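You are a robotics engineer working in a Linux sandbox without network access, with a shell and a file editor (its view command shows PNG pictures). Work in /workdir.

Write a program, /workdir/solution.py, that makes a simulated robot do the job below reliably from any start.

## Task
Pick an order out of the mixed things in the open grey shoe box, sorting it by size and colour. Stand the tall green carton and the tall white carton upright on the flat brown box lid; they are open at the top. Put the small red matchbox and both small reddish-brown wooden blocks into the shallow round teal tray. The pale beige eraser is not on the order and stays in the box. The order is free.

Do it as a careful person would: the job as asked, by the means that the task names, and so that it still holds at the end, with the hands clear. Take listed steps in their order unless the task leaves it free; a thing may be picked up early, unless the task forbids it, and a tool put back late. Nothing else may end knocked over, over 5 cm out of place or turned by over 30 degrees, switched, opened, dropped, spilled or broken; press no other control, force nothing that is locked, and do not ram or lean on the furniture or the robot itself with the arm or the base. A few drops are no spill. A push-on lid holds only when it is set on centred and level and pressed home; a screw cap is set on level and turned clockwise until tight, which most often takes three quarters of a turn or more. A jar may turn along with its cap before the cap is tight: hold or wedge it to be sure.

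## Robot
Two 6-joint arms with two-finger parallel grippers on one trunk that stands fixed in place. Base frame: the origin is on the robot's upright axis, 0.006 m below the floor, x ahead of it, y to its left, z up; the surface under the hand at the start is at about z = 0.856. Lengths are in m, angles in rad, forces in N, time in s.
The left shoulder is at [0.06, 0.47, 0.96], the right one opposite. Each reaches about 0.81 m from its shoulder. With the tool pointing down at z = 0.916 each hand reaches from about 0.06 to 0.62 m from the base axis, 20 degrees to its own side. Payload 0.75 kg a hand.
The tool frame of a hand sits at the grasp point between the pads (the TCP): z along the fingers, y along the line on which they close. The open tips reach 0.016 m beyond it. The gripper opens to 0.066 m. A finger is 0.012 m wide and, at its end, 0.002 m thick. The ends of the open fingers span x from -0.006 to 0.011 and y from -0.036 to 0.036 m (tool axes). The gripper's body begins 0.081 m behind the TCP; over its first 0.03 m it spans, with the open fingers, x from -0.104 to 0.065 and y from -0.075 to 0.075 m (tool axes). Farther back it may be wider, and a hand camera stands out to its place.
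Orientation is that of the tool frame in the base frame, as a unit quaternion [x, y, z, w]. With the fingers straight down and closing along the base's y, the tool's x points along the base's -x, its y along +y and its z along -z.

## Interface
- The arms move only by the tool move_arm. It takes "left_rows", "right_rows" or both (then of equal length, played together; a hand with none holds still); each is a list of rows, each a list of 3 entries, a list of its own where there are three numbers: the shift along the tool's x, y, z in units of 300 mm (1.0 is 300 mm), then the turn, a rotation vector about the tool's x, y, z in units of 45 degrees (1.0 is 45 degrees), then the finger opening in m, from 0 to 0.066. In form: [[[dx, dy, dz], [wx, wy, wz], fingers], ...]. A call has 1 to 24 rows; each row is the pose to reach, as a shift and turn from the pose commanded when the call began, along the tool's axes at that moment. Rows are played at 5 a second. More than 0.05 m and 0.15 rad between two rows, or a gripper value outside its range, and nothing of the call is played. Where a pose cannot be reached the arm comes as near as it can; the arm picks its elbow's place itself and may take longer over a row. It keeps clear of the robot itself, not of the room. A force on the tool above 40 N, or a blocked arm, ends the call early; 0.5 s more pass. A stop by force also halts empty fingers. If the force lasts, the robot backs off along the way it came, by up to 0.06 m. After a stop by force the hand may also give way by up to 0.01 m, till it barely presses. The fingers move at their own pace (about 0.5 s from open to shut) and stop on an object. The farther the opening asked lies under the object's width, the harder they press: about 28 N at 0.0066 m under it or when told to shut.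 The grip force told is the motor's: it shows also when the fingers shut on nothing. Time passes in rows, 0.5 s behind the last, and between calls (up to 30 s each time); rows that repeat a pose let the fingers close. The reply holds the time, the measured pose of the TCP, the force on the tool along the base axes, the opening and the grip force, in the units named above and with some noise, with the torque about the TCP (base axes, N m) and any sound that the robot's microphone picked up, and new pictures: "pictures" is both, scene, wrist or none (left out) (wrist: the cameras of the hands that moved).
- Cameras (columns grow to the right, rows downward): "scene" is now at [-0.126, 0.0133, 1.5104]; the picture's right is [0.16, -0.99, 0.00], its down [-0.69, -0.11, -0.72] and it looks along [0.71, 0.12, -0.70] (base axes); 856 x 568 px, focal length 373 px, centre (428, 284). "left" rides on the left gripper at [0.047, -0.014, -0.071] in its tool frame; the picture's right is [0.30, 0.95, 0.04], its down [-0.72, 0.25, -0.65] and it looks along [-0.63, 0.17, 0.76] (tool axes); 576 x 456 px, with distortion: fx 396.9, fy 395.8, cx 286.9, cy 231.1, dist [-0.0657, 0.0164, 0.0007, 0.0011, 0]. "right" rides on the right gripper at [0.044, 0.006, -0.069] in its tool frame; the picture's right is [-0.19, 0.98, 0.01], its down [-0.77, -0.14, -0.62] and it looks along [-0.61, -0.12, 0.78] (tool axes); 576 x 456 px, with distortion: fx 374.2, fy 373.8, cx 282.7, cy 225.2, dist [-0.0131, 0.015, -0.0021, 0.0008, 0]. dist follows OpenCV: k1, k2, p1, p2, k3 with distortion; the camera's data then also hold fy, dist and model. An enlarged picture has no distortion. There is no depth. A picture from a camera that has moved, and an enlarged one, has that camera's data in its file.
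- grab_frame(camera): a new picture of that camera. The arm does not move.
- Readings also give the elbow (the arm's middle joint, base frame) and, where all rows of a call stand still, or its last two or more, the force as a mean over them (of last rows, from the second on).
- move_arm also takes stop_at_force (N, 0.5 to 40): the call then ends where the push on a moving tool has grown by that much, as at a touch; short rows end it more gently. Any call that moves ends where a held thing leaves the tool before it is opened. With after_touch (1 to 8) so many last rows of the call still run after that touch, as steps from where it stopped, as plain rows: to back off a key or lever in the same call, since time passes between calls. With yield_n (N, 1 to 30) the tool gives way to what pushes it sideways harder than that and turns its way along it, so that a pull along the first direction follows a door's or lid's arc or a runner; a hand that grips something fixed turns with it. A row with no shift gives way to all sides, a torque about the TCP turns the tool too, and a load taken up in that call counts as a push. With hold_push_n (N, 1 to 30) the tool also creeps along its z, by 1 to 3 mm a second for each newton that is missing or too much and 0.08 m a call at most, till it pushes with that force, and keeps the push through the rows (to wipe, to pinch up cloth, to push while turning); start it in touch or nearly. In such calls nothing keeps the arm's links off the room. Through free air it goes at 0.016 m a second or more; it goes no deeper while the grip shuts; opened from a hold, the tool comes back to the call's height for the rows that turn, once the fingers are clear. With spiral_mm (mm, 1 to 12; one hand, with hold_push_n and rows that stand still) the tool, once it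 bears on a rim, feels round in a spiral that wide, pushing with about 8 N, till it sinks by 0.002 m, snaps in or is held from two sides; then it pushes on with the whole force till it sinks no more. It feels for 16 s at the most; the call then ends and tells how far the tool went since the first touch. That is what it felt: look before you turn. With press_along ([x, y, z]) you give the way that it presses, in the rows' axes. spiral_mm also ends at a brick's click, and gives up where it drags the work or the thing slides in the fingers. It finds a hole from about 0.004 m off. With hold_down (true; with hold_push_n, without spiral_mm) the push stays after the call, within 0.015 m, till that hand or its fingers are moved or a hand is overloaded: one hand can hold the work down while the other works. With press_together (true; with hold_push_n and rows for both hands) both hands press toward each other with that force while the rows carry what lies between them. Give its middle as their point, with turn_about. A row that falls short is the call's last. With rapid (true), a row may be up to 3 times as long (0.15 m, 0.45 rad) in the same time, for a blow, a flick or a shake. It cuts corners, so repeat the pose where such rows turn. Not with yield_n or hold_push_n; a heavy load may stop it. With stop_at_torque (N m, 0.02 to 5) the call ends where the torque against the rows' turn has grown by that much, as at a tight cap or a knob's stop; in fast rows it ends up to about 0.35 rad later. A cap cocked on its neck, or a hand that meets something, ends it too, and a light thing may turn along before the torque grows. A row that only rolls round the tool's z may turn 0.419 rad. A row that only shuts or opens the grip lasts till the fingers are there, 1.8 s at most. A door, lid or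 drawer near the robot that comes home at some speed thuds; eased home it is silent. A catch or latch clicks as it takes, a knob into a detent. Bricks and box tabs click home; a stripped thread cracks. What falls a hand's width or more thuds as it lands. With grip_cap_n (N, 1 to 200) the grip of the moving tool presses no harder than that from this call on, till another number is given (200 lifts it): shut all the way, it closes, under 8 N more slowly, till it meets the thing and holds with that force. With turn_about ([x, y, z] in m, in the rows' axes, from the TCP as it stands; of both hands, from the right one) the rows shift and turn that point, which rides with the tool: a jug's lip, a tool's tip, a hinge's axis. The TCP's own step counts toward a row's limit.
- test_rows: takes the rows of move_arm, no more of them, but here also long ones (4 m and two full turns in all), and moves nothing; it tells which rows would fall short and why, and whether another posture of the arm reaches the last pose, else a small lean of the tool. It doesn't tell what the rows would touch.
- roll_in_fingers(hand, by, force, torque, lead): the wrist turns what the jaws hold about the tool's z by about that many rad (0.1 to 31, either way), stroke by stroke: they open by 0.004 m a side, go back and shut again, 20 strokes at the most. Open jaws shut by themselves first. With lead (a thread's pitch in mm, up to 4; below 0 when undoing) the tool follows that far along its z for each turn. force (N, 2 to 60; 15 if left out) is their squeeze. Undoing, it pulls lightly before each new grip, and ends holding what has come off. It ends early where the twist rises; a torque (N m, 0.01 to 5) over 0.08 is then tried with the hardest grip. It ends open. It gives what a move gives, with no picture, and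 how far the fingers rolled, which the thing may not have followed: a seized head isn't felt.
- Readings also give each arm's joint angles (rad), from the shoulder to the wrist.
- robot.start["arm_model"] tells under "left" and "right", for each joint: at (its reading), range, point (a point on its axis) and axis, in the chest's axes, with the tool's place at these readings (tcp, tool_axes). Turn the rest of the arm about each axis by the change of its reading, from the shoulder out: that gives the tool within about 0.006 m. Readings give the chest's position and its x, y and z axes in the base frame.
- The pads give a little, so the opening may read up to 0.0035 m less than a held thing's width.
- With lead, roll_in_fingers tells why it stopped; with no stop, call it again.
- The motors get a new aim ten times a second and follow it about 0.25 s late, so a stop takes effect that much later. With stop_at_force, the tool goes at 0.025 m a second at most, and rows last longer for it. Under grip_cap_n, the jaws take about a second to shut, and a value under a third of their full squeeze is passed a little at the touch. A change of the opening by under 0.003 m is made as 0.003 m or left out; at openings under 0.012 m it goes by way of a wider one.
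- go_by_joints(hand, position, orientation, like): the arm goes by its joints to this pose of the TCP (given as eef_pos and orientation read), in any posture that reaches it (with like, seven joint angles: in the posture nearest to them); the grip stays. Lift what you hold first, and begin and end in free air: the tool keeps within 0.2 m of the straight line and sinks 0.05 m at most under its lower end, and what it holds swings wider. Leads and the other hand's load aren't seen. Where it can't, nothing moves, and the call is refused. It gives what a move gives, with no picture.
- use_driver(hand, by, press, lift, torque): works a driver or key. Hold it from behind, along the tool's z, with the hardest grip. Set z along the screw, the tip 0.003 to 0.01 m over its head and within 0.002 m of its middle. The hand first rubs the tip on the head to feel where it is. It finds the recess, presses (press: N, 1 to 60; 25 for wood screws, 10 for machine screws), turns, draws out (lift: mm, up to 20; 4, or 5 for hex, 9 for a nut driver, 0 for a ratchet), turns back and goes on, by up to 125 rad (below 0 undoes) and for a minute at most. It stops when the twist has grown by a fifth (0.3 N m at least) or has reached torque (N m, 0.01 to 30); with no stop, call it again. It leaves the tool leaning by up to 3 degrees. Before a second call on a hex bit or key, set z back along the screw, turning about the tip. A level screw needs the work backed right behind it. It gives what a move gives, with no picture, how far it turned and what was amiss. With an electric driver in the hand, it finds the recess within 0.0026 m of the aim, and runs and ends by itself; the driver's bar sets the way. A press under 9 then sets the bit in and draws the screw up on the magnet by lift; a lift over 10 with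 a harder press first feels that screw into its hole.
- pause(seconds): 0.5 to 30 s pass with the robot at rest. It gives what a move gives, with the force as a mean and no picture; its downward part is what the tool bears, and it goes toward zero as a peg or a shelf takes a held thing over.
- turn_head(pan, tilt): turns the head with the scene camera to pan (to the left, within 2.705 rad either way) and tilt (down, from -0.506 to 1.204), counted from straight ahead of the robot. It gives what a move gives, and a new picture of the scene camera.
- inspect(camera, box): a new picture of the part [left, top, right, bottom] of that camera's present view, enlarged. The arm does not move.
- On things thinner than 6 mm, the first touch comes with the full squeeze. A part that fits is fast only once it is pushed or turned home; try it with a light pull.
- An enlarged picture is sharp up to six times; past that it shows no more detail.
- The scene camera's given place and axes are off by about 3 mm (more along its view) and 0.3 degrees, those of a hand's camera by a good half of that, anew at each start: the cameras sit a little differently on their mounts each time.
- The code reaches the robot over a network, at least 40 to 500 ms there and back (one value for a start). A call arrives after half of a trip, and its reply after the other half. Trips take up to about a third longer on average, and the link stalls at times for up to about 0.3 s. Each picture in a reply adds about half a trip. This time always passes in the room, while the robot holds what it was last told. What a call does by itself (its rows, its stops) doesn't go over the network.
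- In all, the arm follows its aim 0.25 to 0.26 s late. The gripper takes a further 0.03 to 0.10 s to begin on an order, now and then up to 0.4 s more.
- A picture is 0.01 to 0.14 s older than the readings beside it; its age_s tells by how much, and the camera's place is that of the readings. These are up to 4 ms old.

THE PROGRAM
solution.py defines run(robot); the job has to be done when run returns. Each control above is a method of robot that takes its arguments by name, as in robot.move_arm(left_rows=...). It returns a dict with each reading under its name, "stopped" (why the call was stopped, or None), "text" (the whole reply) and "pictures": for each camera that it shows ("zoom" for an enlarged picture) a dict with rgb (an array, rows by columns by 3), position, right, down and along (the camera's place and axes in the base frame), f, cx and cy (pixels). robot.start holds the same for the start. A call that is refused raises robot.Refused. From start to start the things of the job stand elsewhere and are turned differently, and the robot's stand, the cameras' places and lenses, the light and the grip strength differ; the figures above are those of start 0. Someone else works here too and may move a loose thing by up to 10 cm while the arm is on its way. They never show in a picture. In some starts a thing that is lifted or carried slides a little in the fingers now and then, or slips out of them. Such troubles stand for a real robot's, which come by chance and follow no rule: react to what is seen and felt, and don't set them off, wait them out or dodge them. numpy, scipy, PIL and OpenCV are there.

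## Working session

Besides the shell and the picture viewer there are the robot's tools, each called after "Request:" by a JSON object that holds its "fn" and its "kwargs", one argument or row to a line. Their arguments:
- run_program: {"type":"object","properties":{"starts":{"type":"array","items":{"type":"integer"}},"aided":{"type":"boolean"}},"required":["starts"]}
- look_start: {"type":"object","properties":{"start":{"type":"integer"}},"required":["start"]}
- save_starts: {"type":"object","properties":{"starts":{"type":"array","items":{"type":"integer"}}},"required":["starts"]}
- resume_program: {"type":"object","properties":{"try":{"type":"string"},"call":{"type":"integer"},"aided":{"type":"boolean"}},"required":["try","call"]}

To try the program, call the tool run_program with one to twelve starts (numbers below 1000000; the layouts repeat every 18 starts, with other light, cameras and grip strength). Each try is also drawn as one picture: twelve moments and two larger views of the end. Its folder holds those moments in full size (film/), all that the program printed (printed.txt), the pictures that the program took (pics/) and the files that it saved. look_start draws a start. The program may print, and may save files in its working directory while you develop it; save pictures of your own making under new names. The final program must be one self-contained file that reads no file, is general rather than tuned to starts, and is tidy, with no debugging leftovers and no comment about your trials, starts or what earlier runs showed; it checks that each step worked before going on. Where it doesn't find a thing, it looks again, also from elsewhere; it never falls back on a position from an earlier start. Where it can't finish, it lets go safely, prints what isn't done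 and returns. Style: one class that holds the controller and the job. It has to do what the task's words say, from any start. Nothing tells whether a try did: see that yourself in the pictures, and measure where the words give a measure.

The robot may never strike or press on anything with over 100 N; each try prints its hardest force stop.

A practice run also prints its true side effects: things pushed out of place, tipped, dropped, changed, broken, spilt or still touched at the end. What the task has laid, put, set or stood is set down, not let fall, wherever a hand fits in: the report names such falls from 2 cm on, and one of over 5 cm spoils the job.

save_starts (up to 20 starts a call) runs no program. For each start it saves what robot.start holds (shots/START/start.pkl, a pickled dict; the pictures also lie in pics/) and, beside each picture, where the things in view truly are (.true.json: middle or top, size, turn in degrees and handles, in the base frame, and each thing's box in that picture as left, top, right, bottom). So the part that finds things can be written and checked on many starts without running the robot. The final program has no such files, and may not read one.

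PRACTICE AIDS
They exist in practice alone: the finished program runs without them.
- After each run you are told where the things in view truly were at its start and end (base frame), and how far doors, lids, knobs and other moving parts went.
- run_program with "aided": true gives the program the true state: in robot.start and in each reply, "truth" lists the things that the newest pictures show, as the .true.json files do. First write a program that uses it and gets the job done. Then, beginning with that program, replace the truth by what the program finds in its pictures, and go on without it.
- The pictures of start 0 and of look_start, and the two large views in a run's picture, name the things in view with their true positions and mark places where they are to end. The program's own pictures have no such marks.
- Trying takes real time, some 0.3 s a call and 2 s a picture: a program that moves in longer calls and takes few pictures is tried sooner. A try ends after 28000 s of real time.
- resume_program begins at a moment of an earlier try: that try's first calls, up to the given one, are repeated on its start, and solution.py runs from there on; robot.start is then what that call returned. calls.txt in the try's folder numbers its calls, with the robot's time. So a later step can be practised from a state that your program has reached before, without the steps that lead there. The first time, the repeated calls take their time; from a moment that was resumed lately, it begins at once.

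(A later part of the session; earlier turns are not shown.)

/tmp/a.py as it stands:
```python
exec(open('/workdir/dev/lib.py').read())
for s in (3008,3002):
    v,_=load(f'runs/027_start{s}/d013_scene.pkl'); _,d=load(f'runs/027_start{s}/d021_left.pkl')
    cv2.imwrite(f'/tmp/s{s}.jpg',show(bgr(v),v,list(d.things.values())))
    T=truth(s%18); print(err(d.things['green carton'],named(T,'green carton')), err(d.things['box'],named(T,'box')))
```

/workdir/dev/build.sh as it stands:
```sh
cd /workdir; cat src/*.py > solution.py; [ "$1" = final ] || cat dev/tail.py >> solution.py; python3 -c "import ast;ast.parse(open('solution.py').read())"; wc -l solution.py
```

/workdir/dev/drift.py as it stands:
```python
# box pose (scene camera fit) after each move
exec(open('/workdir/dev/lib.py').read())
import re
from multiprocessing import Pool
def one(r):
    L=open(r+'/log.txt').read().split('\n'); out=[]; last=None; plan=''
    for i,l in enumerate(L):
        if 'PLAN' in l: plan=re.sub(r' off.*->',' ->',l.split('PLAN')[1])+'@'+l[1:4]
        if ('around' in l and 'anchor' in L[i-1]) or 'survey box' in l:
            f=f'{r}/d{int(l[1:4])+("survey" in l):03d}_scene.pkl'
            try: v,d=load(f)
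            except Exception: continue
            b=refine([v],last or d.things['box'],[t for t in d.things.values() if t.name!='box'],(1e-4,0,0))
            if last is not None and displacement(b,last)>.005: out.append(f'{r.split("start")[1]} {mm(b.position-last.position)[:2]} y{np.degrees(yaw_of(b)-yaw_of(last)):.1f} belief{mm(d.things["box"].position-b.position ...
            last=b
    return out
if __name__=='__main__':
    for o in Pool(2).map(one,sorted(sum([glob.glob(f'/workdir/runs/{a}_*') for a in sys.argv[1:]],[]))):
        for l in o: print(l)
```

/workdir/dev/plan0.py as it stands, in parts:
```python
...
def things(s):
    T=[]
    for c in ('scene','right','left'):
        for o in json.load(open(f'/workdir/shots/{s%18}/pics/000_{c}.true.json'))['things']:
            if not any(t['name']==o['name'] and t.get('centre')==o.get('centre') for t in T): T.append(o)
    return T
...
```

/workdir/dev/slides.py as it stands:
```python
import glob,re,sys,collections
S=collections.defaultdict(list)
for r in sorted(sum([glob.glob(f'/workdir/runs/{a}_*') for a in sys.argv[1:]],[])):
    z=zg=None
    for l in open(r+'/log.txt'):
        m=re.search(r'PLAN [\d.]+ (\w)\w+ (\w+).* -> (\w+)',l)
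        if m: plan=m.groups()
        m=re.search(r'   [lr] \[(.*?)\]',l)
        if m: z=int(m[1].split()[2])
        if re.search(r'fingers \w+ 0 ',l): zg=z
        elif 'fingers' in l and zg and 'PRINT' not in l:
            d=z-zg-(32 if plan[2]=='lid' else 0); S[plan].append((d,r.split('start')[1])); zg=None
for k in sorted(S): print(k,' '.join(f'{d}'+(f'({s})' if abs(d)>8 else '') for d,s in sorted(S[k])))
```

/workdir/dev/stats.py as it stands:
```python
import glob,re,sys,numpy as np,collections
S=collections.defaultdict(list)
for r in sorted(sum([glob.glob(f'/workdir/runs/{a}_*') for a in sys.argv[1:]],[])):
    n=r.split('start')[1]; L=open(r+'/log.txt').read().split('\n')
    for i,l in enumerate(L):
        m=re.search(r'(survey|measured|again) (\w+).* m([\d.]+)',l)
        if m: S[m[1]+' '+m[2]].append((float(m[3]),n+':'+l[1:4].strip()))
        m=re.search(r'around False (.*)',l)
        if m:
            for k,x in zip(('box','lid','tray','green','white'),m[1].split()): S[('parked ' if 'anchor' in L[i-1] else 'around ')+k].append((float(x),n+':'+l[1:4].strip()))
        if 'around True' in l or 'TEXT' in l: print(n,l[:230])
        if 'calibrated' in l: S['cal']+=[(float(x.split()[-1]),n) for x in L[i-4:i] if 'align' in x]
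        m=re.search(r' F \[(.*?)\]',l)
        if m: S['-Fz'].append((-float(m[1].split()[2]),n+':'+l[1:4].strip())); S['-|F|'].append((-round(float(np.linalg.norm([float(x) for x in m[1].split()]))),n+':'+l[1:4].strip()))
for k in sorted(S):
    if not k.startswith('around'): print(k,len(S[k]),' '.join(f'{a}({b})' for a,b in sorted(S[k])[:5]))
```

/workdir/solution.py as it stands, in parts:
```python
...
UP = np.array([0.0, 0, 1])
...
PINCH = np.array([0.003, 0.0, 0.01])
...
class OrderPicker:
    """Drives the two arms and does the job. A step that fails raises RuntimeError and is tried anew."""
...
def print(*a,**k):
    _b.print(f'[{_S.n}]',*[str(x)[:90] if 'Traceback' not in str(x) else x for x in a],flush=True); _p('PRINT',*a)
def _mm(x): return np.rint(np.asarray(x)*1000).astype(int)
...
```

Request:
{"fn": "run_program", "kwargs": {
  "starts": [4001,4004,4006,4007,4010,4011,4012,4013,4016,4018,4022,4031]
}}

```text
start 4001: the program ran to its end; ended at 488 s after 194 calls; force stops 0; side effects: none; picture: runs/028_start4001/film.png
truly, at the start (base frame, m): pasta box middle [0.361, 0.084, 0.934], turned -175.0 degrees; box lid middle [0.338, 0.301, 0.859], turned -85.0 degrees; fragrant rice box middle [0.376, -0.001, 0.933], turned 5.0 degrees; matchbox middle [0.445, -0.082, 0.852], turned -138.0 degrees; teal lid top [0.376, -0.363, 0.845], turned 32.0 degrees; cedar block middle [0.326, -0.097, 0.855], turned 118.0 degrees; cedar block middle [0.379, -0.075, 0.855], turned 75.0 degrees; shoe box middle [0.37, -0.036, 0.902], turned -85.0 degrees; suede eraser middle [0.425, -0.152, 0.855], turned -85.0 degrees; tub lid middle [0.376, -0.363, 0.852], turned 32.0 degrees; left table drawer middle [0.415, 0.146, 0.741], slid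 to 0.0 (shut 0.0, open 0.32); left sneaker's shoelace middle [0.614, 0.073, 0.87]; lace end middle [0.661, -0.091, 0.898]; shoe tongue middle [0.684, -0.07, 0.935], turned to -1.1 degrees (shut 0.0, open 60.0)
truly, at the end (base frame, m): pasta box middle [0.337, 0.359, 0.965], turned -176.0 degrees; box lid middle [0.338, 0.301, 0.859], turned -85.0 degrees; fragrant rice box middle [0.344, 0.247, 0.964], turned 4.0 degrees; matchbox middle [0.359, -0.33, 0.852], turned -116.0 degrees; teal lid top [0.379, -0.361, 0.845], turned 32.0 degrees; cedar block middle [0.359, -0.396, 0.855], turned 119.0 degrees; cedar block middle [0.422, -0.362, 0.855], turned 118.0 degrees; tub lid middle [0.379, -0.361, 0.852], turned 32.0 degrees; serving spoon middle [0.598, -0.381, 0.908], turned -83.0 degrees; mesh scourer middle [0.619, -0.505, 0.887]; steel bowl middle [0.684, -0.4, 0.968], turned -85.0 degrees; shoe tongue middle [0.706, 0.452, 0.968], turned to 0.1 degrees (shut 0.0, open 60.0); lace end middle [0.672, 0.471, 0.914]; lace end middle [0.679, 0.425, 0.913]
truly, parts that move: left table drawer slides from 0 (shut) to 320 (open) mm: 0 at the start, 0 to 0 on the way, 0 at the end; shoe tongue turns from 0 (shut) to 60 (open) degrees: -1.1 at the start, -1.1 to 0.1 on the way, 0.1 at the end; right eyelet flap turns from 0 (shut) to 95 (open) degrees: -0.4 at the start, -0.4 to -0.4 on the way, -0.4 at the end; shoe tongue turns from 0 (shut) to 60 (open) degrees: 0.1 at the start, 0.1 to 0.1 on the way, 0.1 at the end; shoe tongue turns from 0 (shut) to 60 (open) degrees: 0 at the start, 0 to 0 on the way, 0 at the end; left eyelet flap turns from 0 (shut) to 95 (open) degrees: -0.6 at the start, -0.6 to -0.6 on the way, -0.6 at the end; shoe tongue turns from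 0 (shut) to 60 (open) degrees: -0.3 at the start, -0.3 to -0.3 on the way, -0.3 at the end; shoe tongue turns from 0 (shut) to 60 (open) degrees: -1.1 at the start, -1.1 to -1.1 on the way, -1.1 at the end
[121] Setback: the block is not where it was
[194] The order is complete.

start 4004: the program ran to its end; ended at 510 s after 190 calls; force stops 0; side effects: none; picture: runs/028_start4004/film.png
truly, at the start (base frame, m): pasta box middle [0.42, 0.125, 0.952], turned -13.0 degrees; box lid middle [0.442, 0.354, 0.864], turned -94.0 degrees; fragrant rice box middle [0.414, 0.048, 0.929], turned 160.0 degrees; matchbox middle [0.355, -0.018, 0.857], turned 78.0 degrees; teal lid top [0.397, -0.364, 0.85], turned -175.0 degrees; cedar block middle [0.412, -0.036, 0.86], turned -158.0 degrees; cedar block middle [0.484, -0.017, 0.86], turned 123.0 degrees; shoe box middle [0.41, 0.01, 0.906], turned -96.0 degrees; suede eraser middle [0.443, -0.114, 0.86], turned -96.0 degrees; tub lid middle [0.397, -0.364, 0.857], turned -175.0 degrees; left table drawer middle [0.485, 0.182, 0.746], slid to 0.0 (shut 0.0, open 0.32); left sneaker's shoelace middle [0.689, 0.066, 0.874]
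truly, at the end (base frame, m): pasta box middle [0.447, 0.404, 0.983], turned 17.0 degrees; box lid middle [0.443, 0.354, 0.864], turned -94.0 degrees; fragrant rice box middle [0.441, 0.263, 0.959], turned 175.0 degrees; matchbox middle [0.38, -0.333, 0.857], turned 64.0 degrees; teal lid top [0.399, -0.363, 0.85], turned -175.0 degrees; cedar block middle [0.445, -0.37, 0.86], turned 156.0 degrees; cedar block middle [0.382, -0.405, 0.86], turned 163.0 degrees; serving spoon middle [0.573, -0.369, 0.913], turned -94.0 degrees; tub lid middle [0.399, -0.363, 0.857], turned -175.0 degrees; mesh scourer middle [0.571, -0.495, 0.891]; steel bowl middle [0.654, -0.403, 0.972], turned -96.0 degrees; plastic salad plate middle [0.718, -0.452, 0.962], turned -96.0 degrees; right table drawer middle [0.427, -0.417, 0.746], slid to 0.0 (shut 0.0, open 0.32)
truly, parts that move: left table drawer slides from 0 (shut) to 320 (open) mm: 0 at the start, 0 to 0 on the way, 0 at the end; right table drawer slides from 0 (shut) to 320 (open) mm: 0 at the start, 0 to 0 on the way, 0 at the end; shoe tongue turns from 0 (shut) to 60 (open) degrees: -1.1 at the start, -1.1 to 0.1 on the way, -1.1 at the end; right eyelet flap turns from 0 (shut) to 95 (open) degrees: -0.4 at the start, -0.4 to -0.4 on the way, -0.4 at the end; left eyelet flap turns from 0 (shut) to 95 (open) degrees: -0.6 at the start, -0.6 to -0.6 on the way, -0.6 at the end; shoe tongue turns from 0 (shut) to 60 (open) degrees: -1.1 at the start, -1.1 to -1.1 on the way, -1.1 at the end; shoe tongue turns from 0 (shut) to 60 (open) degrees: -1.1 at the start, -1.1 to -1.1 on the way, -1.1 at the end
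[190] The order is complete.

start 4006: the program ran to its end; ended at 533 s after 215 calls; force stops 0; side effects: none; picture: runs/028_start4006/film.png
truly, at the start (base frame, m): pasta box middle [0.4, 0.042, 0.953], turned 179.0 degrees; box lid middle [0.37, 0.259, 0.869], turned -87.0 degrees; fragrant rice box middle [0.4, -0.041, 0.945], turned 172.0 degrees; matchbox middle [0.402, -0.114, 0.862], turned -114.0 degrees; teal lid top [0.412, -0.372, 0.855], turned -104.0 degrees; cedar block middle [0.468, -0.116, 0.865], turned -12.0 degrees; cedar block middle [0.339, -0.127, 0.865], turned 85.0 degrees; shoe box middle [0.395, -0.075, 0.911], turned -87.0 degrees; suede eraser middle [0.447, -0.192, 0.865], turned -87.0 degrees; tub lid middle [0.412, -0.372, 0.862], turned -104.0 degrees
truly, at the end (base frame, m): pasta box middle [0.368, 0.319, 0.984], turned 178.0 degrees; box lid middle [0.37, 0.259, 0.869], turned -87.0 degrees; fragrant rice box middle [0.376, 0.203, 0.976], turned -173.0 degrees; matchbox middle [0.395, -0.413, 0.862], turned -39.0 degrees; teal lid top [0.414, -0.372, 0.855], turned -104.0 degrees; cedar block middle [0.453, -0.376, 0.865], turned -13.0 degrees; cedar block middle [0.398, -0.341, 0.865], turned 70.0 degrees; tub lid middle [0.414, -0.372, 0.862], turned -104.0 degrees; serving spoon middle [0.615, -0.424, 0.918], turned -85.0 degrees; steel bowl middle [0.7, -0.445, 0.977], turned -87.0 degrees; mesh scourer middle [0.633, -0.549, 0.896]; suede eraser middle [0.45, -0.174, 0.865], turned -86.0 degrees
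truly, parts that move: upper cupboard door turns from 0 (shut) to 105 (open) degrees: 0 at the start, 0 to 0 on the way, 0 at the end; shoe tongue turns from 0 (shut) to 60 (open) degrees: -1.1 at the start, -1.1 to 0.1 on the way, -1.1 at the end; right eyelet flap turns from 0 (shut) to 95 (open) degrees: -0.4 at the start, -0.4 to -0.4 on the way, -0.4 at the end; left table drawer slides from 0 (shut) to 320 (open) mm: 0 at the start, 0 to 0 on the way, 0 at the end; shoe tongue turns from 0 (shut) to 60 (open) degrees: -1.1 at the start, -1.1 to -1.1 on the way, -1.1 at the end; shoe tongue turns from 0 (shut) to 60 (open) degrees: -0.2 at the start, -0.2 to -0.2 on the way, -0.2 at the end; shoe tongue turns from 0 (shut) to 60 (open) degrees: -1.1 at the start, -1.1 to -1.1 on the way, -1.1 at the end; shoe tongue turns from 0 (shut) to 60 (open) degrees: 0.1 at the start, 0.1 to 0.1 on the way, 0.1 at the end
[215] The order is complete.

start 4007: the program ran to its end; ended at 534 s after 225 calls; force stops 0; side effects: none; picture: runs/028_start4007/film.png
truly, at the start (base frame, m): pasta box middle [0.368, -0.018, 0.948], turned 2.0 degrees; box lid middle [0.354, 0.204, 0.871], turned -86.0 degrees; fragrant rice box middle [0.394, -0.1, 0.945], turned -160.0 degrees; matchbox middle [0.331, -0.193, 0.864], turned -82.0 degrees; teal lid top [0.364, -0.43, 0.857], turned 88.0 degrees; cedar block middle [0.446, -0.173, 0.868], turned 165.0 degrees; cedar block middle [0.38, -0.18, 0.868], turned -95.0 degrees; tub lid middle [0.364, -0.43, 0.864], turned 88.0 degrees; shoe box middle [0.383, -0.13, 0.913], turned -86.0 degrees; serving spoon middle [0.607, -0.477, 0.92], turned -84.0 degrees; suede eraser middle [0.436, -0.247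, 0.867], turned -86.0 degrees; steel bowl middle [0.693, -0.497, 0.979], turned -86.0 degrees; drinking glass middle [0.682, -0.377, 0.908], turned -86.0 degrees; mesh scourer middle [0.626, -0.602, 0.898]; wooden stirring paddle middle [0.689, -0.425, 0.919], turned -86.0 degrees; left table drawer middle [0.429, 0.052, 0.753], slid to 0.0 (shut 0.0, open 0.32)
truly, at the end (base frame, m): pasta box middle [0.35, 0.258, 0.978], turned 2.0 degrees; box lid middle [0.354, 0.204, 0.871], turned -86.0 degrees; fragrant rice box middle [0.361, 0.146, 0.976], turned -175.0 degrees; matchbox middle [0.348, -0.471, 0.864], turned -157.0 degrees; teal lid top [0.366, -0.43, 0.857], turned 88.0 degrees; cedar block middle [0.41, -0.43, 0.868], turned 167.0 degrees; cedar block middle [0.351, -0.397, 0.868], turned -108.0 degrees; tub lid middle [0.366, -0.43, 0.864], turned 88.0 degrees; serving spoon middle [0.607, -0.477, 0.92], turned -84.0 degrees; suede eraser middle [0.449, -0.239, 0.867], turned -85.0 degrees; steel bowl middle [0.693, -0.497, 0.979], turned -86.0 degrees; mesh scourer middle [0.626, -0.602, 0.898]; fork middle [0.632, -0.449, 0.875], turned 95.0 degrees; plastic tumbler middle [0.695, -0.497, 0.936], turned -86.0 degrees
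truly, parts that move: left table drawer slides from 0 (shut) to 320 (open) mm: 0 at the start, 0 to 0 on the way, 0 at the end; right table drawer slides from 0 (shut) to 320 (open) mm: 0 at the start, 0 to 0 on the way, 0 at the end; shoe tongue turns from 0 (shut) to 60 (open) degrees: -1.1 at the start, -1.1 to 0.1 on the way, -1.1 at the end; right eyelet flap turns from 0 (shut) to 95 (open) degrees: -0.6 at the start, -0.6 to -0.6 on the way, -0.6 at the end; shoe tongue turns from 0 (shut) to 60 (open) degrees: -1.1 at the start, -1.1 to -1.1 on the way, -1.1 at the end; shoe tongue turns from 0 (shut) to 60 (open) degrees: -0.3 at the start, -0.3 to -0.3 on the way, -0.3 at the end; shoe tongue turns from 0 (shut) to 60 (open) degrees: 0.1 at the start, 0.1 to 0.1 on the way, 0.1 at the end; shoe tongue turns from 0 (shut) to 60 (open) degrees: 0 at the start, 0 to 0 on the way, 0 at the end
[121] Setback: the block has moved
[225] The order is complete.

start 4010: the program ran to its end; ended at 559 s after 227 calls; force stops 0; side effects: none; picture: runs/028_start4010/film.png
truly, at the start (base frame, m): pasta box middle [0.36, -0.016, 0.945], turned 167.0 degrees; box lid middle [0.384, 0.204, 0.863], turned -95.0 degrees; fragrant rice box middle [0.372, -0.099, 0.933], turned -2.0 degrees; matchbox middle [0.301, -0.163, 0.856], turned 72.0 degrees; teal lid top [0.327, -0.551, 0.849], turned 13.0 degrees; cedar block middle [0.436, -0.176, 0.859], turned -5.0 degrees; cedar block middle [0.374, -0.18, 0.859], turned -117.0 degrees; shoe box middle [0.361, -0.138, 0.905], turned -95.0 degrees; suede eraser middle [0.396, -0.262, 0.859], turned -94.0 degrees; left table drawer middle [0.433, 0.034, 0.744], slid to 0.0 (shut 0.0, open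 0.32); tub lid middle [0.327, -0.551, 0.855], turned 13.0 degrees; left sneaker's shoelace middle [0.62, -0.075, 0.873]; serving spoon middle [0.531, -0.515, 0.911], turned -92.0 degrees; lace end middle [0.639, -0.239, 0.901]; drinking glass middle [0.62, -0.427, 0.9], turned -95.0 degrees; shoe tongue middle [0.665, -0.222, 0.938], turned to -1.1 degrees (shut 0.0, open 60.0)
truly, at the end (base frame, m): pasta box middle [0.391, 0.259, 0.976], turned 167.0 degrees; box lid middle [0.384, 0.204, 0.863], turned -95.0 degrees; fragrant rice box middle [0.382, 0.149, 0.964], turned -2.0 degrees; matchbox middle [0.306, -0.519, 0.856], turned 42.0 degrees; teal lid top [0.328, -0.551, 0.849], turned 13.0 degrees; cedar block middle [0.306, -0.589, 0.86], turned 27.0 degrees; cedar block middle [0.369, -0.554, 0.86], turned -130.0 degrees; serving spoon middle [0.531, -0.515, 0.911], turned -92.0 degrees; tub lid middle [0.328, -0.551, 0.855], turned 13.0 degrees; steel bowl middle [0.613, -0.548, 0.971], turned -94.0 degrees; table spoon middle [0.548, -0.498, 0.868], turned -95.0 degrees; mesh scourer middle [0.532, -0.641, 0.89]; suede eraser middle [0.399, -0.258, 0.859], turned -95.0 degrees; fork middle [0.56, -0.491, 0.867], turned 86.0 degrees; drinking glass middle [0.62, -0.427, 0.9], turned -95.0 degrees; wooden stirring paddle middle [0.62, -0.476, 0.911], turned -94.0 degrees
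truly, parts that move: left table drawer slides from 0 (shut) to 320 (open) mm: 0 at the start, 0 to 0 on the way, 0 at the end; shoe tongue turns from 0 (shut) to 60 (open) degrees: -1.1 at the start, -1.1 to 0.1 on the way, -1.1 at the end; right eyelet flap turns from 0 (shut) to 95 (open) degrees: -0.4 at the start, -0.4 to -0.4 on the way, -0.4 at the end; shoe tongue turns from 0 (shut) to 60 (open) degrees: -1.1 at the start, -1.1 to -1.1 on the way, -1.1 at the end; shoe tongue turns from 0 (shut) to 60 (open) degrees: -0.3 at the start, -0.3 to -0.3 on the way, -0.3 at the end; shoe tongue turns from 0 (shut) to 60 (open) degrees: -1.1 at the start, -1.1 to -1.1 on the way, -1.1 at the end; shoe tongue turns from 0 (shut) to 60 (open) degrees: 0.1 at the start, 0.1 to 0.1 on the way, 0.1 at the end; shoe tongue turns from 0 (shut) to 60 (open) degrees: 0 at the start, 0 to 0 on the way, 0 at the end
[119] Setback: the block is not where it was
[227] The order is complete.

start 4011: the program ran to its end; ended at 416 s after 179 calls; force stops 0; side effects: none; picture: runs/028_start4011/film.png
truly, at the start (base frame, m): pasta box middle [0.406, 0.18, 0.957], turned -171.0 degrees; box lid middle [0.378, 0.394, 0.868], turned -87.0 degrees; fragrant rice box middle [0.4, 0.097, 0.943], turned 5.0 degrees; matchbox middle [0.35, 0.017, 0.861], turned 93.0 degrees; teal lid top [0.436, -0.362, 0.854], turned -115.0 degrees; cedar block middle [0.461, 0.022, 0.863], turned -68.0 degrees; cedar block middle [0.403, 0.026, 0.863], turned -84.0 degrees; shoe box middle [0.403, 0.06, 0.91], turned -87.0 degrees; suede eraser middle [0.455, -0.057, 0.864], turned -87.0 degrees; tub lid middle [0.436, -0.362, 0.86], turned -115.0 degrees; left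 table drawer middle [0.451, 0.241, 0.75], slid to 0.0 (shut 0.0, open 0.32)
truly, at the end (base frame, m): pasta box middle [0.377, 0.452, 0.987], turned -156.0 degrees; box lid middle [0.378, 0.394, 0.868], turned -87.0 degrees; fragrant rice box middle [0.384, 0.335, 0.973], turned 20.0 degrees; matchbox middle [0.422, -0.398, 0.861], turned 77.0 degrees; teal lid top [0.437, -0.362, 0.854], turned -115.0 degrees; cedar block middle [0.428, -0.325, 0.863], turned -83.0 degrees; cedar block middle [0.484, -0.368, 0.863], turned -115.0 degrees; tub lid middle [0.437, -0.362, 0.86], turned -115.0 degrees; serving spoon middle [0.623, -0.289, 0.916], turned -85.0 degrees; mesh scourer middle [0.641, -0.414, 0.895]
truly, parts that move: left table drawer slides from 0 (shut) to 320 (open) mm: 0 at the start, 0 to 0 on the way, 0 at the end; shoe tongue turns from 0 (shut) to 60 (open) degrees: -1.1 at the start, -1.1 to 0.1 on the way, -1.1 at the end; shoe tongue turns from 0 (shut) to 60 (open) degrees: -1.1 at the start, -1.1 to -1.1 on the way, -1.1 at the end; right eyelet flap turns from 0 (shut) to 95 (open) degrees: -0.4 at the start, -0.4 to -0.4 on the way, -0.4 at the end; shoe tongue turns from 0 (shut) to 60 (open) degrees: -0.3 at the start, -0.3 to -0.3 on the way, -0.3 at the end; shoe tongue turns from 0 (shut) to 60 (open) degrees: 0.1 at the start, 0.1 to 0.1 on the way, 0.1 at the end; shoe tongue turns from 0 (shut) to 60 (open) degrees: 0 at the start, 0 to 0 on the way, 0 at the end; left eyelet flap turns from 0 (shut) to 95 (open) degrees: -0.6 at the start, -0.6 to -0.6 on the way, -0.6 at the end
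[179] The order is complete.

start 4012: the program ran to its end; ended at 582 s after 219 calls; force stops 0; side effects: none; picture: runs/028_start4012/film.png
truly, at the start (base frame, m): pasta box middle [0.402, 0.031, 0.942], turned 177.0 degrees; box lid middle [0.375, 0.246, 0.866], turned -87.0 degrees; fragrant rice box middle [0.405, -0.05, 0.933], turned -165.0 degrees; matchbox middle [0.471, -0.133, 0.859], turned -8.0 degrees; teal lid top [0.423, -0.427, 0.852], turned -108.0 degrees; cedar block middle [0.41, -0.144, 0.863], turned -72.0 degrees; cedar block middle [0.348, -0.155, 0.863], turned -87.0 degrees; suede eraser middle [0.453, -0.206, 0.862], turned -87.0 degrees; shoe box middle [0.4, -0.088, 0.908], turned -87.0 degrees; tub lid middle [0.423, -0.427, 0.859], turned -108.0 degrees; serving spoon middle [0.621, -0.438, 0.915], turned -85.0 degrees; lace end middle [0.69, -0.149, 0.905]; drinking glass middle [0.697, -0.338, 0.903], turned -87.0 degrees; shoe tongue middle [0.713, -0.128, 0.942], turned to -1.1 degrees (shut 0.0, open 60.0); wooden stirring paddle middle [0.704, -0.387, 0.914], turned -87.0 degrees; steel bowl middle [0.706, -0.459, 0.974], turned -87.0 degrees
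truly, at the end (base frame, m): pasta box middle [0.37, 0.3, 0.973], turned 176.0 degrees; box lid middle [0.375, 0.246, 0.866], turned -87.0 degrees; fragrant rice box middle [0.379, 0.191, 0.964], turned -166.0 degrees; matchbox middle [0.469, -0.423, 0.859], turned -23.0 degrees; teal lid top [0.425, -0.426, 0.852], turned -108.0 degrees; cedar block middle [0.399, -0.463, 0.863], turned -73.0 degrees; cedar block middle [0.404, -0.392, 0.863], turned -133.0 degrees; tub lid middle [0.425, -0.426, 0.859], turned -108.0 degrees; serving spoon middle [0.621, -0.438, 0.915], turned -85.0 degrees; suede eraser middle [0.45, -0.213, 0.862], turned -86.0 degrees; steel bowl middle [0.706, -0.459, 0.974], turned -87.0 degrees; mesh scourer middle [0.639, -0.562, 0.893]; table spoon middle [0.635, -0.418, 0.871], turned -87.0 degrees
truly, parts that move: shoe tongue turns from 0 (shut) to 60 (open) degrees: -1.1 at the start, -1.1 to 0.1 on the way, -1.1 at the end; left table drawer slides from 0 (shut) to 320 (open) mm: 0 at the start, 0 to 0 on the way, 0 at the end; right eyelet flap turns from 0 (shut) to 95 (open) degrees: -0.4 at the start, -0.4 to -0.4 on the way, -0.4 at the end; shoe tongue turns from 0 (shut) to 60 (open) degrees: -1.1 at the start, -1.1 to -1.1 on the way, -1.1 at the end; shoe tongue turns from 0 (shut) to 60 (open) degrees: -0.2 at the start, -0.2 to -0.2 on the way, -0.2 at the end; shoe tongue turns from 0 (shut) to 60 (open) degrees: -1.1 at the start, -1.1 to -1.1 on the way, -1.1 at the end; shoe tongue turns from 0 (shut) to 60 (open) degrees: 0.1 at the start, 0.1 to 0.1 on the way, 0.1 at the end; shoe tongue turns from 0 (shut) to 60 (open) degrees: 0 at the start, 0 to 0 on the way, 0 at the end
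[219] The order is complete.

start 4013: the program ran to its end; ended at 461 s after 194 calls; force stops 0; side effects: none; picture: runs/028_start4013/film.png
truly, at the start (base frame, m): pasta box middle [0.347, -0.057, 0.956], turned -20.0 degrees; box lid middle [0.349, 0.164, 0.872], turned -92.0 degrees; fragrant rice box middle [0.349, -0.139, 0.95], turned 178.0 degrees; teal lid top [0.327, -0.471, 0.858], turned -112.0 degrees; cedar block middle [0.409, -0.224, 0.869], turned 70.0 degrees; cedar block middle [0.346, -0.211, 0.869], turned -150.0 degrees; serving spoon middle [0.529, -0.54, 0.921], turned -90.0 degrees; tub lid middle [0.327, -0.471, 0.865], turned -112.0 degrees; steel bowl middle [0.611, -0.569, 0.981], turned -92.0 degrees; drinking glass middle [0.614, -0.448, 0.91], turned -92.0 degrees; suede eraser middle [0.383, -0.293, 0.868], turned -92.0 degrees; fork middle [0.556, -0.515, 0.876], turned 89.0 degrees; wooden stirring paddle middle [0.616, -0.497, 0.92], turned -92.0 degrees; table spoon middle [0.544, -0.522, 0.878], turned -93.0 degrees; lace end middle [0.624, -0.259, 0.911]; mesh scourer middle [0.534, -0.666, 0.9]
truly, at the end (base frame, m): pasta box middle [0.354, 0.217, 0.986], turned -20.0 degrees; box lid middle [0.35, 0.164, 0.872], turned -92.0 degrees; fragrant rice box middle [0.347, 0.078, 0.981], turned -152.0 degrees; matchbox middle [0.307, -0.433, 0.865], turned -96.0 degrees; teal lid top [0.328, -0.471, 0.858], turned -112.0 degrees; cedar block middle [0.306, -0.51, 0.869], turned 130.0 degrees; cedar block middle [0.367, -0.472, 0.869], turned -129.0 degrees; tub lid middle [0.328, -0.471, 0.865], turned -112.0 degrees; serving spoon middle [0.529, -0.54, 0.921], turned -90.0 degrees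; steel bowl middle [0.611, -0.569, 0.981], turned -92.0 degrees; suede eraser middle [0.38, -0.301, 0.868], turned -93.0 degrees; fork middle [0.556, -0.515, 0.876], turned 89.0 degrees; plastic tumbler middle [0.613, -0.569, 0.937], turned -92.0 degrees; drinking glass middle [0.614, -0.448, 0.91], turned -92.0 degrees; wooden stirring paddle middle [0.616, -0.497, 0.92], turned -92.0 degrees; mesh scourer middle [0.534, -0.666, 0.9]
truly, parts that move: shoe tongue turns from 0 (shut) to 60 (open) degrees: -1.1 at the start, -1.1 to -1.1 on the way, -1.1 at the end; shoe tongue turns from 0 (shut) to 60 (open) degrees: -1.1 at the start, -1.1 to -1.1 on the way, -1.1 at the end; left table drawer slides from 0 (shut) to 320 (open) mm: 0 at the start, 0 to 0 on the way, 0 at the end; shoe tongue turns from 0 (shut) to 60 (open) degrees: -1.1 at the start, -1.1 to -0.3 on the way, -1.1 at the end; right eyelet flap turns from 0 (shut) to 95 (open) degrees: -0.4 at the start, -0.4 to -0.4 on the way, -0.4 at the end; left eyelet flap turns from 0 (shut) to 95 (open) degrees: -0.5 at the start, -0.5 to -0.5 on the way, -0.5 at the end; shoe tongue turns from 0 (shut) to 60 (open) degrees: -0.3 at the start, -0.3 to -0.3 on the way, -0.3 at the end; right table drawer slides from 0 (shut) to 320 (open) mm: 0 at the start, 0 to 0 on the way, 0 at the end
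[122] Setback: the matchbox has moved
[194] The order is complete.

start 4016: the program ran to its end; ended at 555 s after 224 calls; force stops 0; side effects: none; picture: runs/028_start4016/film.png
truly, at the start (base frame, m): pasta box middle [0.363, -0.01, 0.936], turned 175.0 degrees; box lid middle [0.351, 0.206, 0.859], turned -87.0 degrees; fragrant rice box middle [0.376, -0.092, 0.935], turned -178.0 degrees; matchbox middle [0.377, -0.19, 0.852], turned -63.0 degrees; teal lid top [0.38, -0.483, 0.845], turned -68.0 degrees; cedar block middle [0.444, -0.174, 0.855], turned 94.0 degrees; cedar block middle [0.318, -0.171, 0.855], turned 92.0 degrees; suede eraser middle [0.422, -0.247, 0.855], turned -87.0 degrees; tub lid middle [0.38, -0.483, 0.851], turned -68.0 degrees; shoe box middle [0.371, -0.129, 0.901], turned -87.0 degrees; serving spoon middle [0.586, -0.481, 0.907], turned -85.0 degrees; drinking glass middle [0.664, -0.383, 0.896], turned -87.0 degrees; lace end middle [0.659, -0.194, 0.897]; steel bowl middle [0.671, -0.504, 0.967], turned -87.0 degrees; wooden stirring paddle middle [0.67, -0.432, 0.907], turned -87.0 degrees; shoe tongue middle [0.683, -0.174, 0.934], turned to -1.1 degrees (shut 0.0, open 60.0)
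truly, at the end (base frame, m): pasta box middle [0.352, 0.262, 0.967], turned 175.0 degrees; box lid middle [0.351, 0.206, 0.859], turned -87.0 degrees; fragrant rice box middle [0.357, 0.149, 0.966], turned -179.0 degrees; matchbox middle [0.422, -0.487, 0.852], turned -34.0 degrees; teal lid top [0.381, -0.482, 0.845], turned -68.0 degrees; cedar block middle [0.357, -0.523, 0.855], turned 153.0 degrees; cedar block middle [0.359, -0.45, 0.855], turned 62.0 degrees; tub lid middle [0.381, -0.482, 0.851], turned -68.0 degrees; serving spoon middle [0.586, -0.481, 0.907], turned -85.0 degrees; steel bowl middle [0.671, -0.504, 0.967], turned -87.0 degrees; suede eraser middle [0.419, -0.246, 0.855], turned -88.0 degrees; table spoon middle [0.601, -0.462, 0.864], turned -88.0 degrees; mesh scourer middle [0.602, -0.606, 0.886]; fork middle [0.612, -0.454, 0.863], turned 93.0 degrees; drinking glass middle [0.664, -0.383, 0.896], turned -87.0 degrees; wooden stirring paddle middle [0.67, -0.432, 0.907], turned -87.0 degrees
truly, parts that move: shoe tongue turns from 0 (shut) to 60 (open) degrees: -1.1 at the start, -1.1 to 0.1 on the way, -1.1 at the end; left table drawer slides from 0 (shut) to 320 (open) mm: 0 at the start, 0 to 0 on the way, 0 at the end; right eyelet flap turns from 0 (shut) to 95 (open) degrees: -0.4 at the start, -0.4 to -0.4 on the way, -0.4 at the end; shoe tongue turns from 0 (shut) to 60 (open) degrees: -1.1 at the start, -1.1 to -1.1 on the way, -1.1 at the end; shoe tongue turns from 0 (shut) to 60 (open) degrees: -0.2 at the start, -0.2 to -0.2 on the way, -0.2 at the end; shoe tongue turns from 0 (shut) to 60 (open) degrees: -1.1 at the start, -1.1 to -1.1 on the way, -1.1 at the end; shoe tongue turns from 0 (shut) to 60 (open) degrees: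 0.1 at the start, 0.1 to 0.1 on the way, 0.1 at the end; shoe tongue turns from 0 (shut) to 60 (open) degrees: 0 at the start, 0 to 0 on the way, 0 at the end
[184] Setback: the block is not where it was
[224] The order is complete.

start 4018: the program ran to its end; ended at 492 s after 219 calls; force stops 0; side effects: none; picture: runs/028_start4018/film.png
truly, at the start (base frame, m): pasta box middle [0.386, 0.029, 0.943], turned -166.0 degrees; box lid middle [0.377, 0.257, 0.86], turned -89.0 degrees; fragrant rice box middle [0.391, -0.041, 0.933], turned 15.0 degrees; matchbox middle [0.33, -0.124, 0.853], turned 146.0 degrees; teal lid top [0.362, -0.378, 0.846], turned 166.0 degrees; cedar block middle [0.448, -0.128, 0.855], turned 41.0 degrees; cedar block middle [0.394, -0.117, 0.855], turned -94.0 degrees; shoe box middle [0.389, -0.078, 0.902], turned -89.0 degrees; suede eraser middle [0.436, -0.197, 0.856], turned -89.0 degrees; left table drawer middle [0.444, 0.102, 0.742], slid to 0.0 (shut 0.0, open 0.32); tub lid middle [0.362, -0.378, 0.852], turned 166.0 degrees; left sneaker's shoelace middle [0.644, 0.017, 0.87]
truly, at the end (base frame, m): pasta box middle [0.379, 0.314, 0.974], turned -166.0 degrees; box lid middle [0.377, 0.257, 0.86], turned -89.0 degrees; fragrant rice box middle [0.379, 0.201, 0.964], turned 15.0 degrees; matchbox middle [0.334, -0.345, 0.853], turned 146.0 degrees; teal lid top [0.363, -0.377, 0.846], turned 165.0 degrees; cedar block middle [0.338, -0.41, 0.855], turned 87.0 degrees; cedar block middle [0.4, -0.379, 0.855], turned -109.0 degrees; tub lid middle [0.363, -0.377, 0.852], turned 165.0 degrees; serving spoon middle [0.595, -0.435, 0.908], turned -87.0 degrees; steel bowl middle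 [0.679, -0.46, 0.968], turned -89.0 degrees; mesh scourer middle [0.608, -0.561, 0.887]; suede eraser middle [0.437, -0.196, 0.856], turned -89.0 degrees; fork middle [0.621, -0.409, 0.864], turned 92.0 degrees
truly, parts that move: left table drawer slides from 0 (shut) to 320 (open) mm: 0 at the start, 0 to 0 on the way, 0 at the end; shoe tongue turns from 0 (shut) to 60 (open) degrees: -1.1 at the start, -1.1 to 0.1 on the way, -1.1 at the end; right eyelet flap turns from 0 (shut) to 95 (open) degrees: -0.4 at the start, -0.4 to -0.4 on the way, -0.4 at the end; shoe tongue turns from 0 (shut) to 60 (open) degrees: -1.1 at the start, -1.1 to -1.1 on the way, -1.1 at the end; shoe tongue turns from 0 (shut) to 60 (open) degrees: -0.3 at the start, -0.3 to -0.3 on the way, -0.3 at the end; shoe tongue turns from 0 (shut) to 60 (open) degrees: -1.1 at the start, -1.1 to -1.1 on the way, -1.1 at the end; shoe tongue turns from 0 (shut) to 60 (open) degrees: 0.1 at the start, 0.1 to 0.1 on the way, 0.1 at the end; shoe tongue turns from 0 (shut) to 60 (open) degrees: 0 at the start, 0 to 0 on the way, 0 at the end
[219] The order is complete.

start 4022: the program ran to its end; ended at 522 s after 211 calls; force stops 0; side effects: none; picture: runs/028_start4022/film.png
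truly, at the start (base frame, m): pasta box middle [0.42, 0.125, 0.952], turned -13.0 degrees; box lid middle [0.442, 0.354, 0.864], turned -94.0 degrees; fragrant rice box middle [0.414, 0.048, 0.929], turned 160.0 degrees; matchbox middle [0.355, -0.018, 0.857], turned 78.0 degrees; teal lid top [0.397, -0.364, 0.85], turned -175.0 degrees; cedar block middle [0.412, -0.036, 0.86], turned -158.0 degrees; cedar block middle [0.484, -0.017, 0.86], turned 123.0 degrees; shoe box middle [0.41, 0.01, 0.906], turned -96.0 degrees; suede eraser middle [0.443, -0.114, 0.86], turned -96.0 degrees; left table drawer middle [0.485, 0.182, 0.746], slid to 0.0 (shut 0.0, open 0.32); tub lid middle [0.397, -0.364, 0.857], turned -175.0 degrees
truly, at the end (base frame, m): pasta box middle [0.448, 0.408, 0.982], turned 17.0 degrees; box lid middle [0.443, 0.354, 0.864], turned -94.0 degrees; fragrant rice box middle [0.439, 0.263, 0.959], turned 175.0 degrees; matchbox middle [0.381, -0.329, 0.857], turned 64.0 degrees; teal lid top [0.4, -0.363, 0.85], turned -175.0 degrees; cedar block middle [0.444, -0.365, 0.86], turned -127.0 degrees; cedar block middle [0.381, -0.407, 0.86], turned 149.0 degrees; serving spoon middle [0.573, -0.369, 0.913], turned -94.0 degrees; tub lid middle [0.4, -0.363, 0.857], turned -175.0 degrees; mesh scourer middle [0.571, -0.495, 0.891]; steel bowl middle [0.654, -0.403, 0.972], turned -96.0 degrees; plastic salad plate middle [0.718, -0.452, 0.962], turned -96.0 degrees; right table drawer middle [0.427, -0.417, 0.746], slid to 0.0 (shut 0.0, open 0.32)
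truly, parts that move: left table drawer slides from 0 (shut) to 320 (open) mm: 0 at the start, 0 to 0 on the way, 0 at the end; right table drawer slides from 0 (shut) to 320 (open) mm: 0 at the start, 0 to 0 on the way, 0 at the end; shoe tongue turns from 0 (shut) to 60 (open) degrees: -1.1 at the start, -1.1 to 0.1 on the way, -1.1 at the end; shoe tongue turns from 0 (shut) to 60 (open) degrees: 0.1 at the start, 0.1 to 0.1 on the way, 0.1 at the end; shoe tongue turns from 0 (shut) to 60 (open) degrees: 0 at the start, 0 to 0 on the way, 0 at the end; left eyelet flap turns from 0 (shut) to 95 (open) degrees: -0.6 at the start, -0.6 to -0.6 on the way, -0.6 at the end; right eyelet flap turns from 0 (shut) to 95 (open) degrees: -0.4 at the start, -0.4 to -0.4 on the way, -0.4 at the end; shoe tongue turns from 0 (shut) to 60 (open) degrees: -1.1 at the start, -1.1 to -1.1 on the way, -1.1 at the end
[171] Setback: the right arm stopped: stopped in row 6 (right hand): the held thing left the tool; the co
[211] The order is complete.

start 4031: the program ran to its end; ended at 493 s after 190 calls; force stops 0; side effects: none; picture: runs/028_start4031/film.png
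truly, at the start (base frame, m): pasta box middle [0.347, -0.057, 0.956], turned -20.0 degrees; box lid middle [0.349, 0.164, 0.872], turned -92.0 degrees; fragrant rice box middle [0.349, -0.139, 0.95], turned 178.0 degrees; teal lid top [0.327, -0.471, 0.858], turned -112.0 degrees; cedar block middle [0.41, -0.224, 0.869], turned 70.0 degrees; cedar block middle [0.346, -0.211, 0.869], turned -150.0 degrees; shoe box middle [0.343, -0.171, 0.915], turned -92.0 degrees; suede eraser middle [0.383, -0.292, 0.868], turned -92.0 degrees; tub lid middle [0.327, -0.471, 0.865], turned -112.0 degrees; left table drawer middle [0.407, 0.005, 0.754], slid to 0.0 (shut 0.0, open 0.32); left sneaker's shoelace middle [0.609, -0.099, 0.883]; lace end middle [0.625, -0.259, 0.911]; shoe tongue middle [0.65, -0.24, 0.948], turned to -1.1 degrees (shut 0.0, open 60.0); drinking glass middle [0.614, -0.448, 0.91], turned -92.0 degrees; serving spoon middle [0.529, -0.54, 0.921], turned -90.0 degrees; steel bowl middle [0.612, -0.569, 0.981], turned -92.0 degrees
truly, at the end (base frame, m): pasta box middle [0.353, 0.218, 0.986], turned -20.0 degrees; box lid middle [0.349, 0.164, 0.872], turned -92.0 degrees; fragrant rice box middle [0.349, 0.082, 0.981], turned -152.0 degrees; matchbox middle [0.307, -0.433, 0.865], turned -122.0 degrees; teal lid top [0.328, -0.471, 0.858], turned -112.0 degrees; cedar block middle [0.304, -0.507, 0.869], turned 40.0 degrees; cedar block middle [0.372, -0.467, 0.869], turned -137.0 degrees; tub lid middle [0.328, -0.471, 0.865], turned -112.0 degrees; serving spoon middle [0.529, -0.54, 0.921], turned -90.0 degrees; steel bowl middle [0.612, -0.569, 0.981], turned -92.0 degrees; suede eraser middle [0.382, -0.292, 0.868], turned -92.0 degrees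; table spoon middle [0.545, -0.522, 0.878], turned -93.0 degrees; fork middle [0.557, -0.515, 0.876], turned 89.0 degrees; plastic tumbler middle [0.614, -0.569, 0.937], turned -92.0 degrees; drinking glass middle [0.614, -0.448, 0.91], turned -92.0 degrees; wooden stirring paddle middle [0.616, -0.497, 0.92], turned -92.0 degrees
truly, parts that move: left table drawer slides from 0 (shut) to 320 (open) mm: 0 at the start, 0 to 0 on the way, 0 at the end; shoe tongue turns from 0 (shut) to 60 (open) degrees: -1.1 at the start, -1.1 to 0.1 on the way, -1.1 at the end; right table drawer slides from 0 (shut) to 320 (open) mm: 0 at the start, 0 to 0 on the way, 0 at the end; right eyelet flap turns from 0 (shut) to 95 (open) degrees: -0.4 at the start, -0.4 to -0.4 on the way, -0.4 at the end; left eyelet flap turns from 0 (shut) to 95 (open) degrees: -0.5 at the start, -0.5 to -0.5 on the way, -0.5 at the end; shoe tongue turns from 0 (shut) to 60 (open) degrees: -1.1 at the start, -1.1 to -1.1 on the way, -1.1 at the end; shoe tongue turns from 0 (shut) to 60 (open) degrees: -0.3 at the start, -0.3 to -0.3 on the way, -0.3 at the end
[190] The order is complete.
```

```bash
cd /workdir; python dev/stats.py 028 2>&1 | cut -c1-130 | grep -v -E "survey|TEXT"; python dev/slides.py 028 | cut -c1-130; OMP_NUM_THREADS=1 python dev/drift.py 028 | cut -c1-110; grep -l DRAG runs/028*/log.txt; grep -h END runs/028*/log.txt | head -3
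```

```text
-Fz 1119 -24.0(4031:144) -23.0(4010:214) -23.0(4010:215) -20.0(4012:207) -20.0(4013:108)
-|F| 1119 -31(4011:123) -31(4011:154) -29(4011:153) -29(4011:92) -28(4006:69)
again block 29 0.29(4016:184) 0.35(4001:121) 0.45(4010:119) 0.62(4007:121) 0.73(4011:115)
again green 12 0.71(4001:21) 0.72(4007:21) 0.73(4011:21) 0.74(4012:21) 0.75(4013:21)
again matchbox 13 0.57(4013:122) 0.77(4022:120) 0.84(4016:118) 0.85(4018:155) 0.87(4011:148)
again white 18 0.77(4010:55) 0.77(4031:57) 0.78(4001:50) 0.78(4007:86) 0.78(4012:55)
cal 48 0.59(4012) 0.65(4012) 0.66(4031) 0.66(4031) 0.67(4007)
measured green 12 0.67(4011:17) 0.75(4016:17) 0.76(4018:17) 0.77(4006:17) 0.77(4031:18)
measured white 12 0.64(4012:17) 0.7(4031:18) 0.72(4018:17) 0.77(4007:17) 0.8(4022:17)
parked box 72 0.72(4011:110) 0.73(4011:141) 0.76(4007:187) 0.76(4007:220) 0.77(4013:189)
parked green 72 0.66(4016:187) 0.67(4022:47) 0.67(4022:77) 0.73(4011:46) 0.75(4010:112)
parked lid 72 0.75(4001:114) 0.75(4001:156) 0.76(4001:126) 0.76(4022:146) 0.77(4001:77)
parked tray 72 0.72(4022:206) 0.73(4004:185) 0.73(4016:219) 0.73(4018:182) 0.74(4012:147)
parked white 72 0.72(4031:117) 0.73(4007:113) 0.73(4016:187) 0.73(4031:151) 0.73(4031:185)
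('l', 'green', 'lid') -4 -3 -2 -2 -2 -1 -1 -1 -1 -1 0 0
('l', 'white', 'lid') -3 -3 -2 -2 -2 -2 -2 -1 -1 -1
('r', 'block', 'tray') -4 -2 -2 -2 -1 -1 -1 -1 -1 0 0 0 0 0 1 1 1 1 1 1 2 2 2 3 3
('r', 'matchbox', 'tray') -3 -3 -2 -2 -2 -1 -1 -1 0 1 1 1
('r', 'white', 'box') -5 -3 -2 -2 -1 0
('r', 'white', 'lid') -2 0
4001 [-4 -3] y0.9 belief[0 0]  0.3 right block g0.0 w29/51 [0 0 0] -> tray[ 364 -397  841] tw0@129
4001 [ 5 -1] y-0.2 belief[0 0]  1.3 right matchbox g0.7 w28/50 [-10  -5 -32] -> tray[ 364 -325  841] tw30@159
4006 [ 2 10] y0.7 belief[0 0]  0.2 right block g0.2 w28/50 [180  -5  24] -> tray[ 450 -371  853] tw0@115
4006 [1 7] y-0.1 belief[0 0]  0.4 right block g0.1 w45/66 [ 90   0 -16] -> tray[ 392 -336  852] tw-15@149
4007 [3 8] y0.5 belief[0 0]  0.1 right block g0.1 w28/50 [  0   0 -24] -> tray[ 410 -434  852] tw0@129
4007 [8 0] y0.9 belief[0 0]  0.6 right block g0.3 w28/50 [  0   0 -24] -> tray[ 351 -399  852] tw-15@160
4012 [ 0 -5] y0.5 belief[0 0]  0.6 right block g0.2 w49/66 [-90   5 -16] -> tray[ 406 -391  848] tw-45@183
4013 [ 5 -8] y0.4 belief[0 0]  0.1 right block g0.1 w30/52 [ 0 -5 -8] -> tray[ 367 -470  862] tw15@ 86
4013 [-7  1] y-1.0 belief[0 0]  1.0 right matchbox g0.6 w28/50 [-10  -5 -16] -> tray[ 304 -434  862] tw0@130
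4022 [-1  5] y-0.1 belief[0 0]  0.1 right block g0.0 w29/51 [ 0  0 -8] -> tray[ 443 -363  846] tw30@ 85
4022 [2 5] y-0.6 belief[0 0]  1.1 right matchbox g0.7 w51/66 [ 90  -5 -16] -> tray[ 380 -327  846] tw-15@116
4022 [-1  7] y1.0 belief[0 0]  0.9 right block g0.5 w50/66 [ 90   0 -24] -> tray[ 383 -402  846] tw45@178
[194 478] END real 916 cpu 83 MB 268
[190 494] END real 913 cpu 87 MB 277
[215 522] END real 958 cpu 91 MB 303
```

```bash
cd /workdir && cat > dev/tail_slide.py <<'EOF'

# ===== harness: the carton hangs lower than believed; the width drop shows at a chosen stage
_H=Record(n=0,stage=None,k=0)
_take0,_along0=OrderPicker.take,OrderPicker.carry_along
def _take(self,thing,grasp):
    seq=[(1,2,0,3,2,2),(0,3,2,1,9,9),(9,1,3,2,9,9)][int(self.things['box'].position[1]>-.06)+int(self.things['box'].position[1]>-.12)]
    _H.stage=seq[_H.n] if _H.n<6 else 9; _H.n+=1; _H.k=0
    off=grasp.offset; up=thing.size[2]-.016-(off+grasp.axes@PINCH)[2]
    grasp.offset=off+up*UP
    try: _take0(self,thing,grasp)
    finally: grasp.offset=off
    print('HARNESS',thing.name,grasp.hand,'up',_mm(up),'stage',_H.stage)
def _along(self,plan,part,pace):
    if _H.k==_H.stage: plan.grasp.width+=.004
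    _H.k+=1
    if part.start==0: part=slice(1,2)
    _along0(self,plan,part,pace)
OrderPicker.take,OrderPicker.carry_along=_take,_along
OrderPicker.next_small=lambda s:True
EOF
bash dev/build.sh; cat dev/tail_slide.py >> solution.py; python -c "import ast;ast.parse(open('solution.py').read())"
```

```text
1711 solution.py
```

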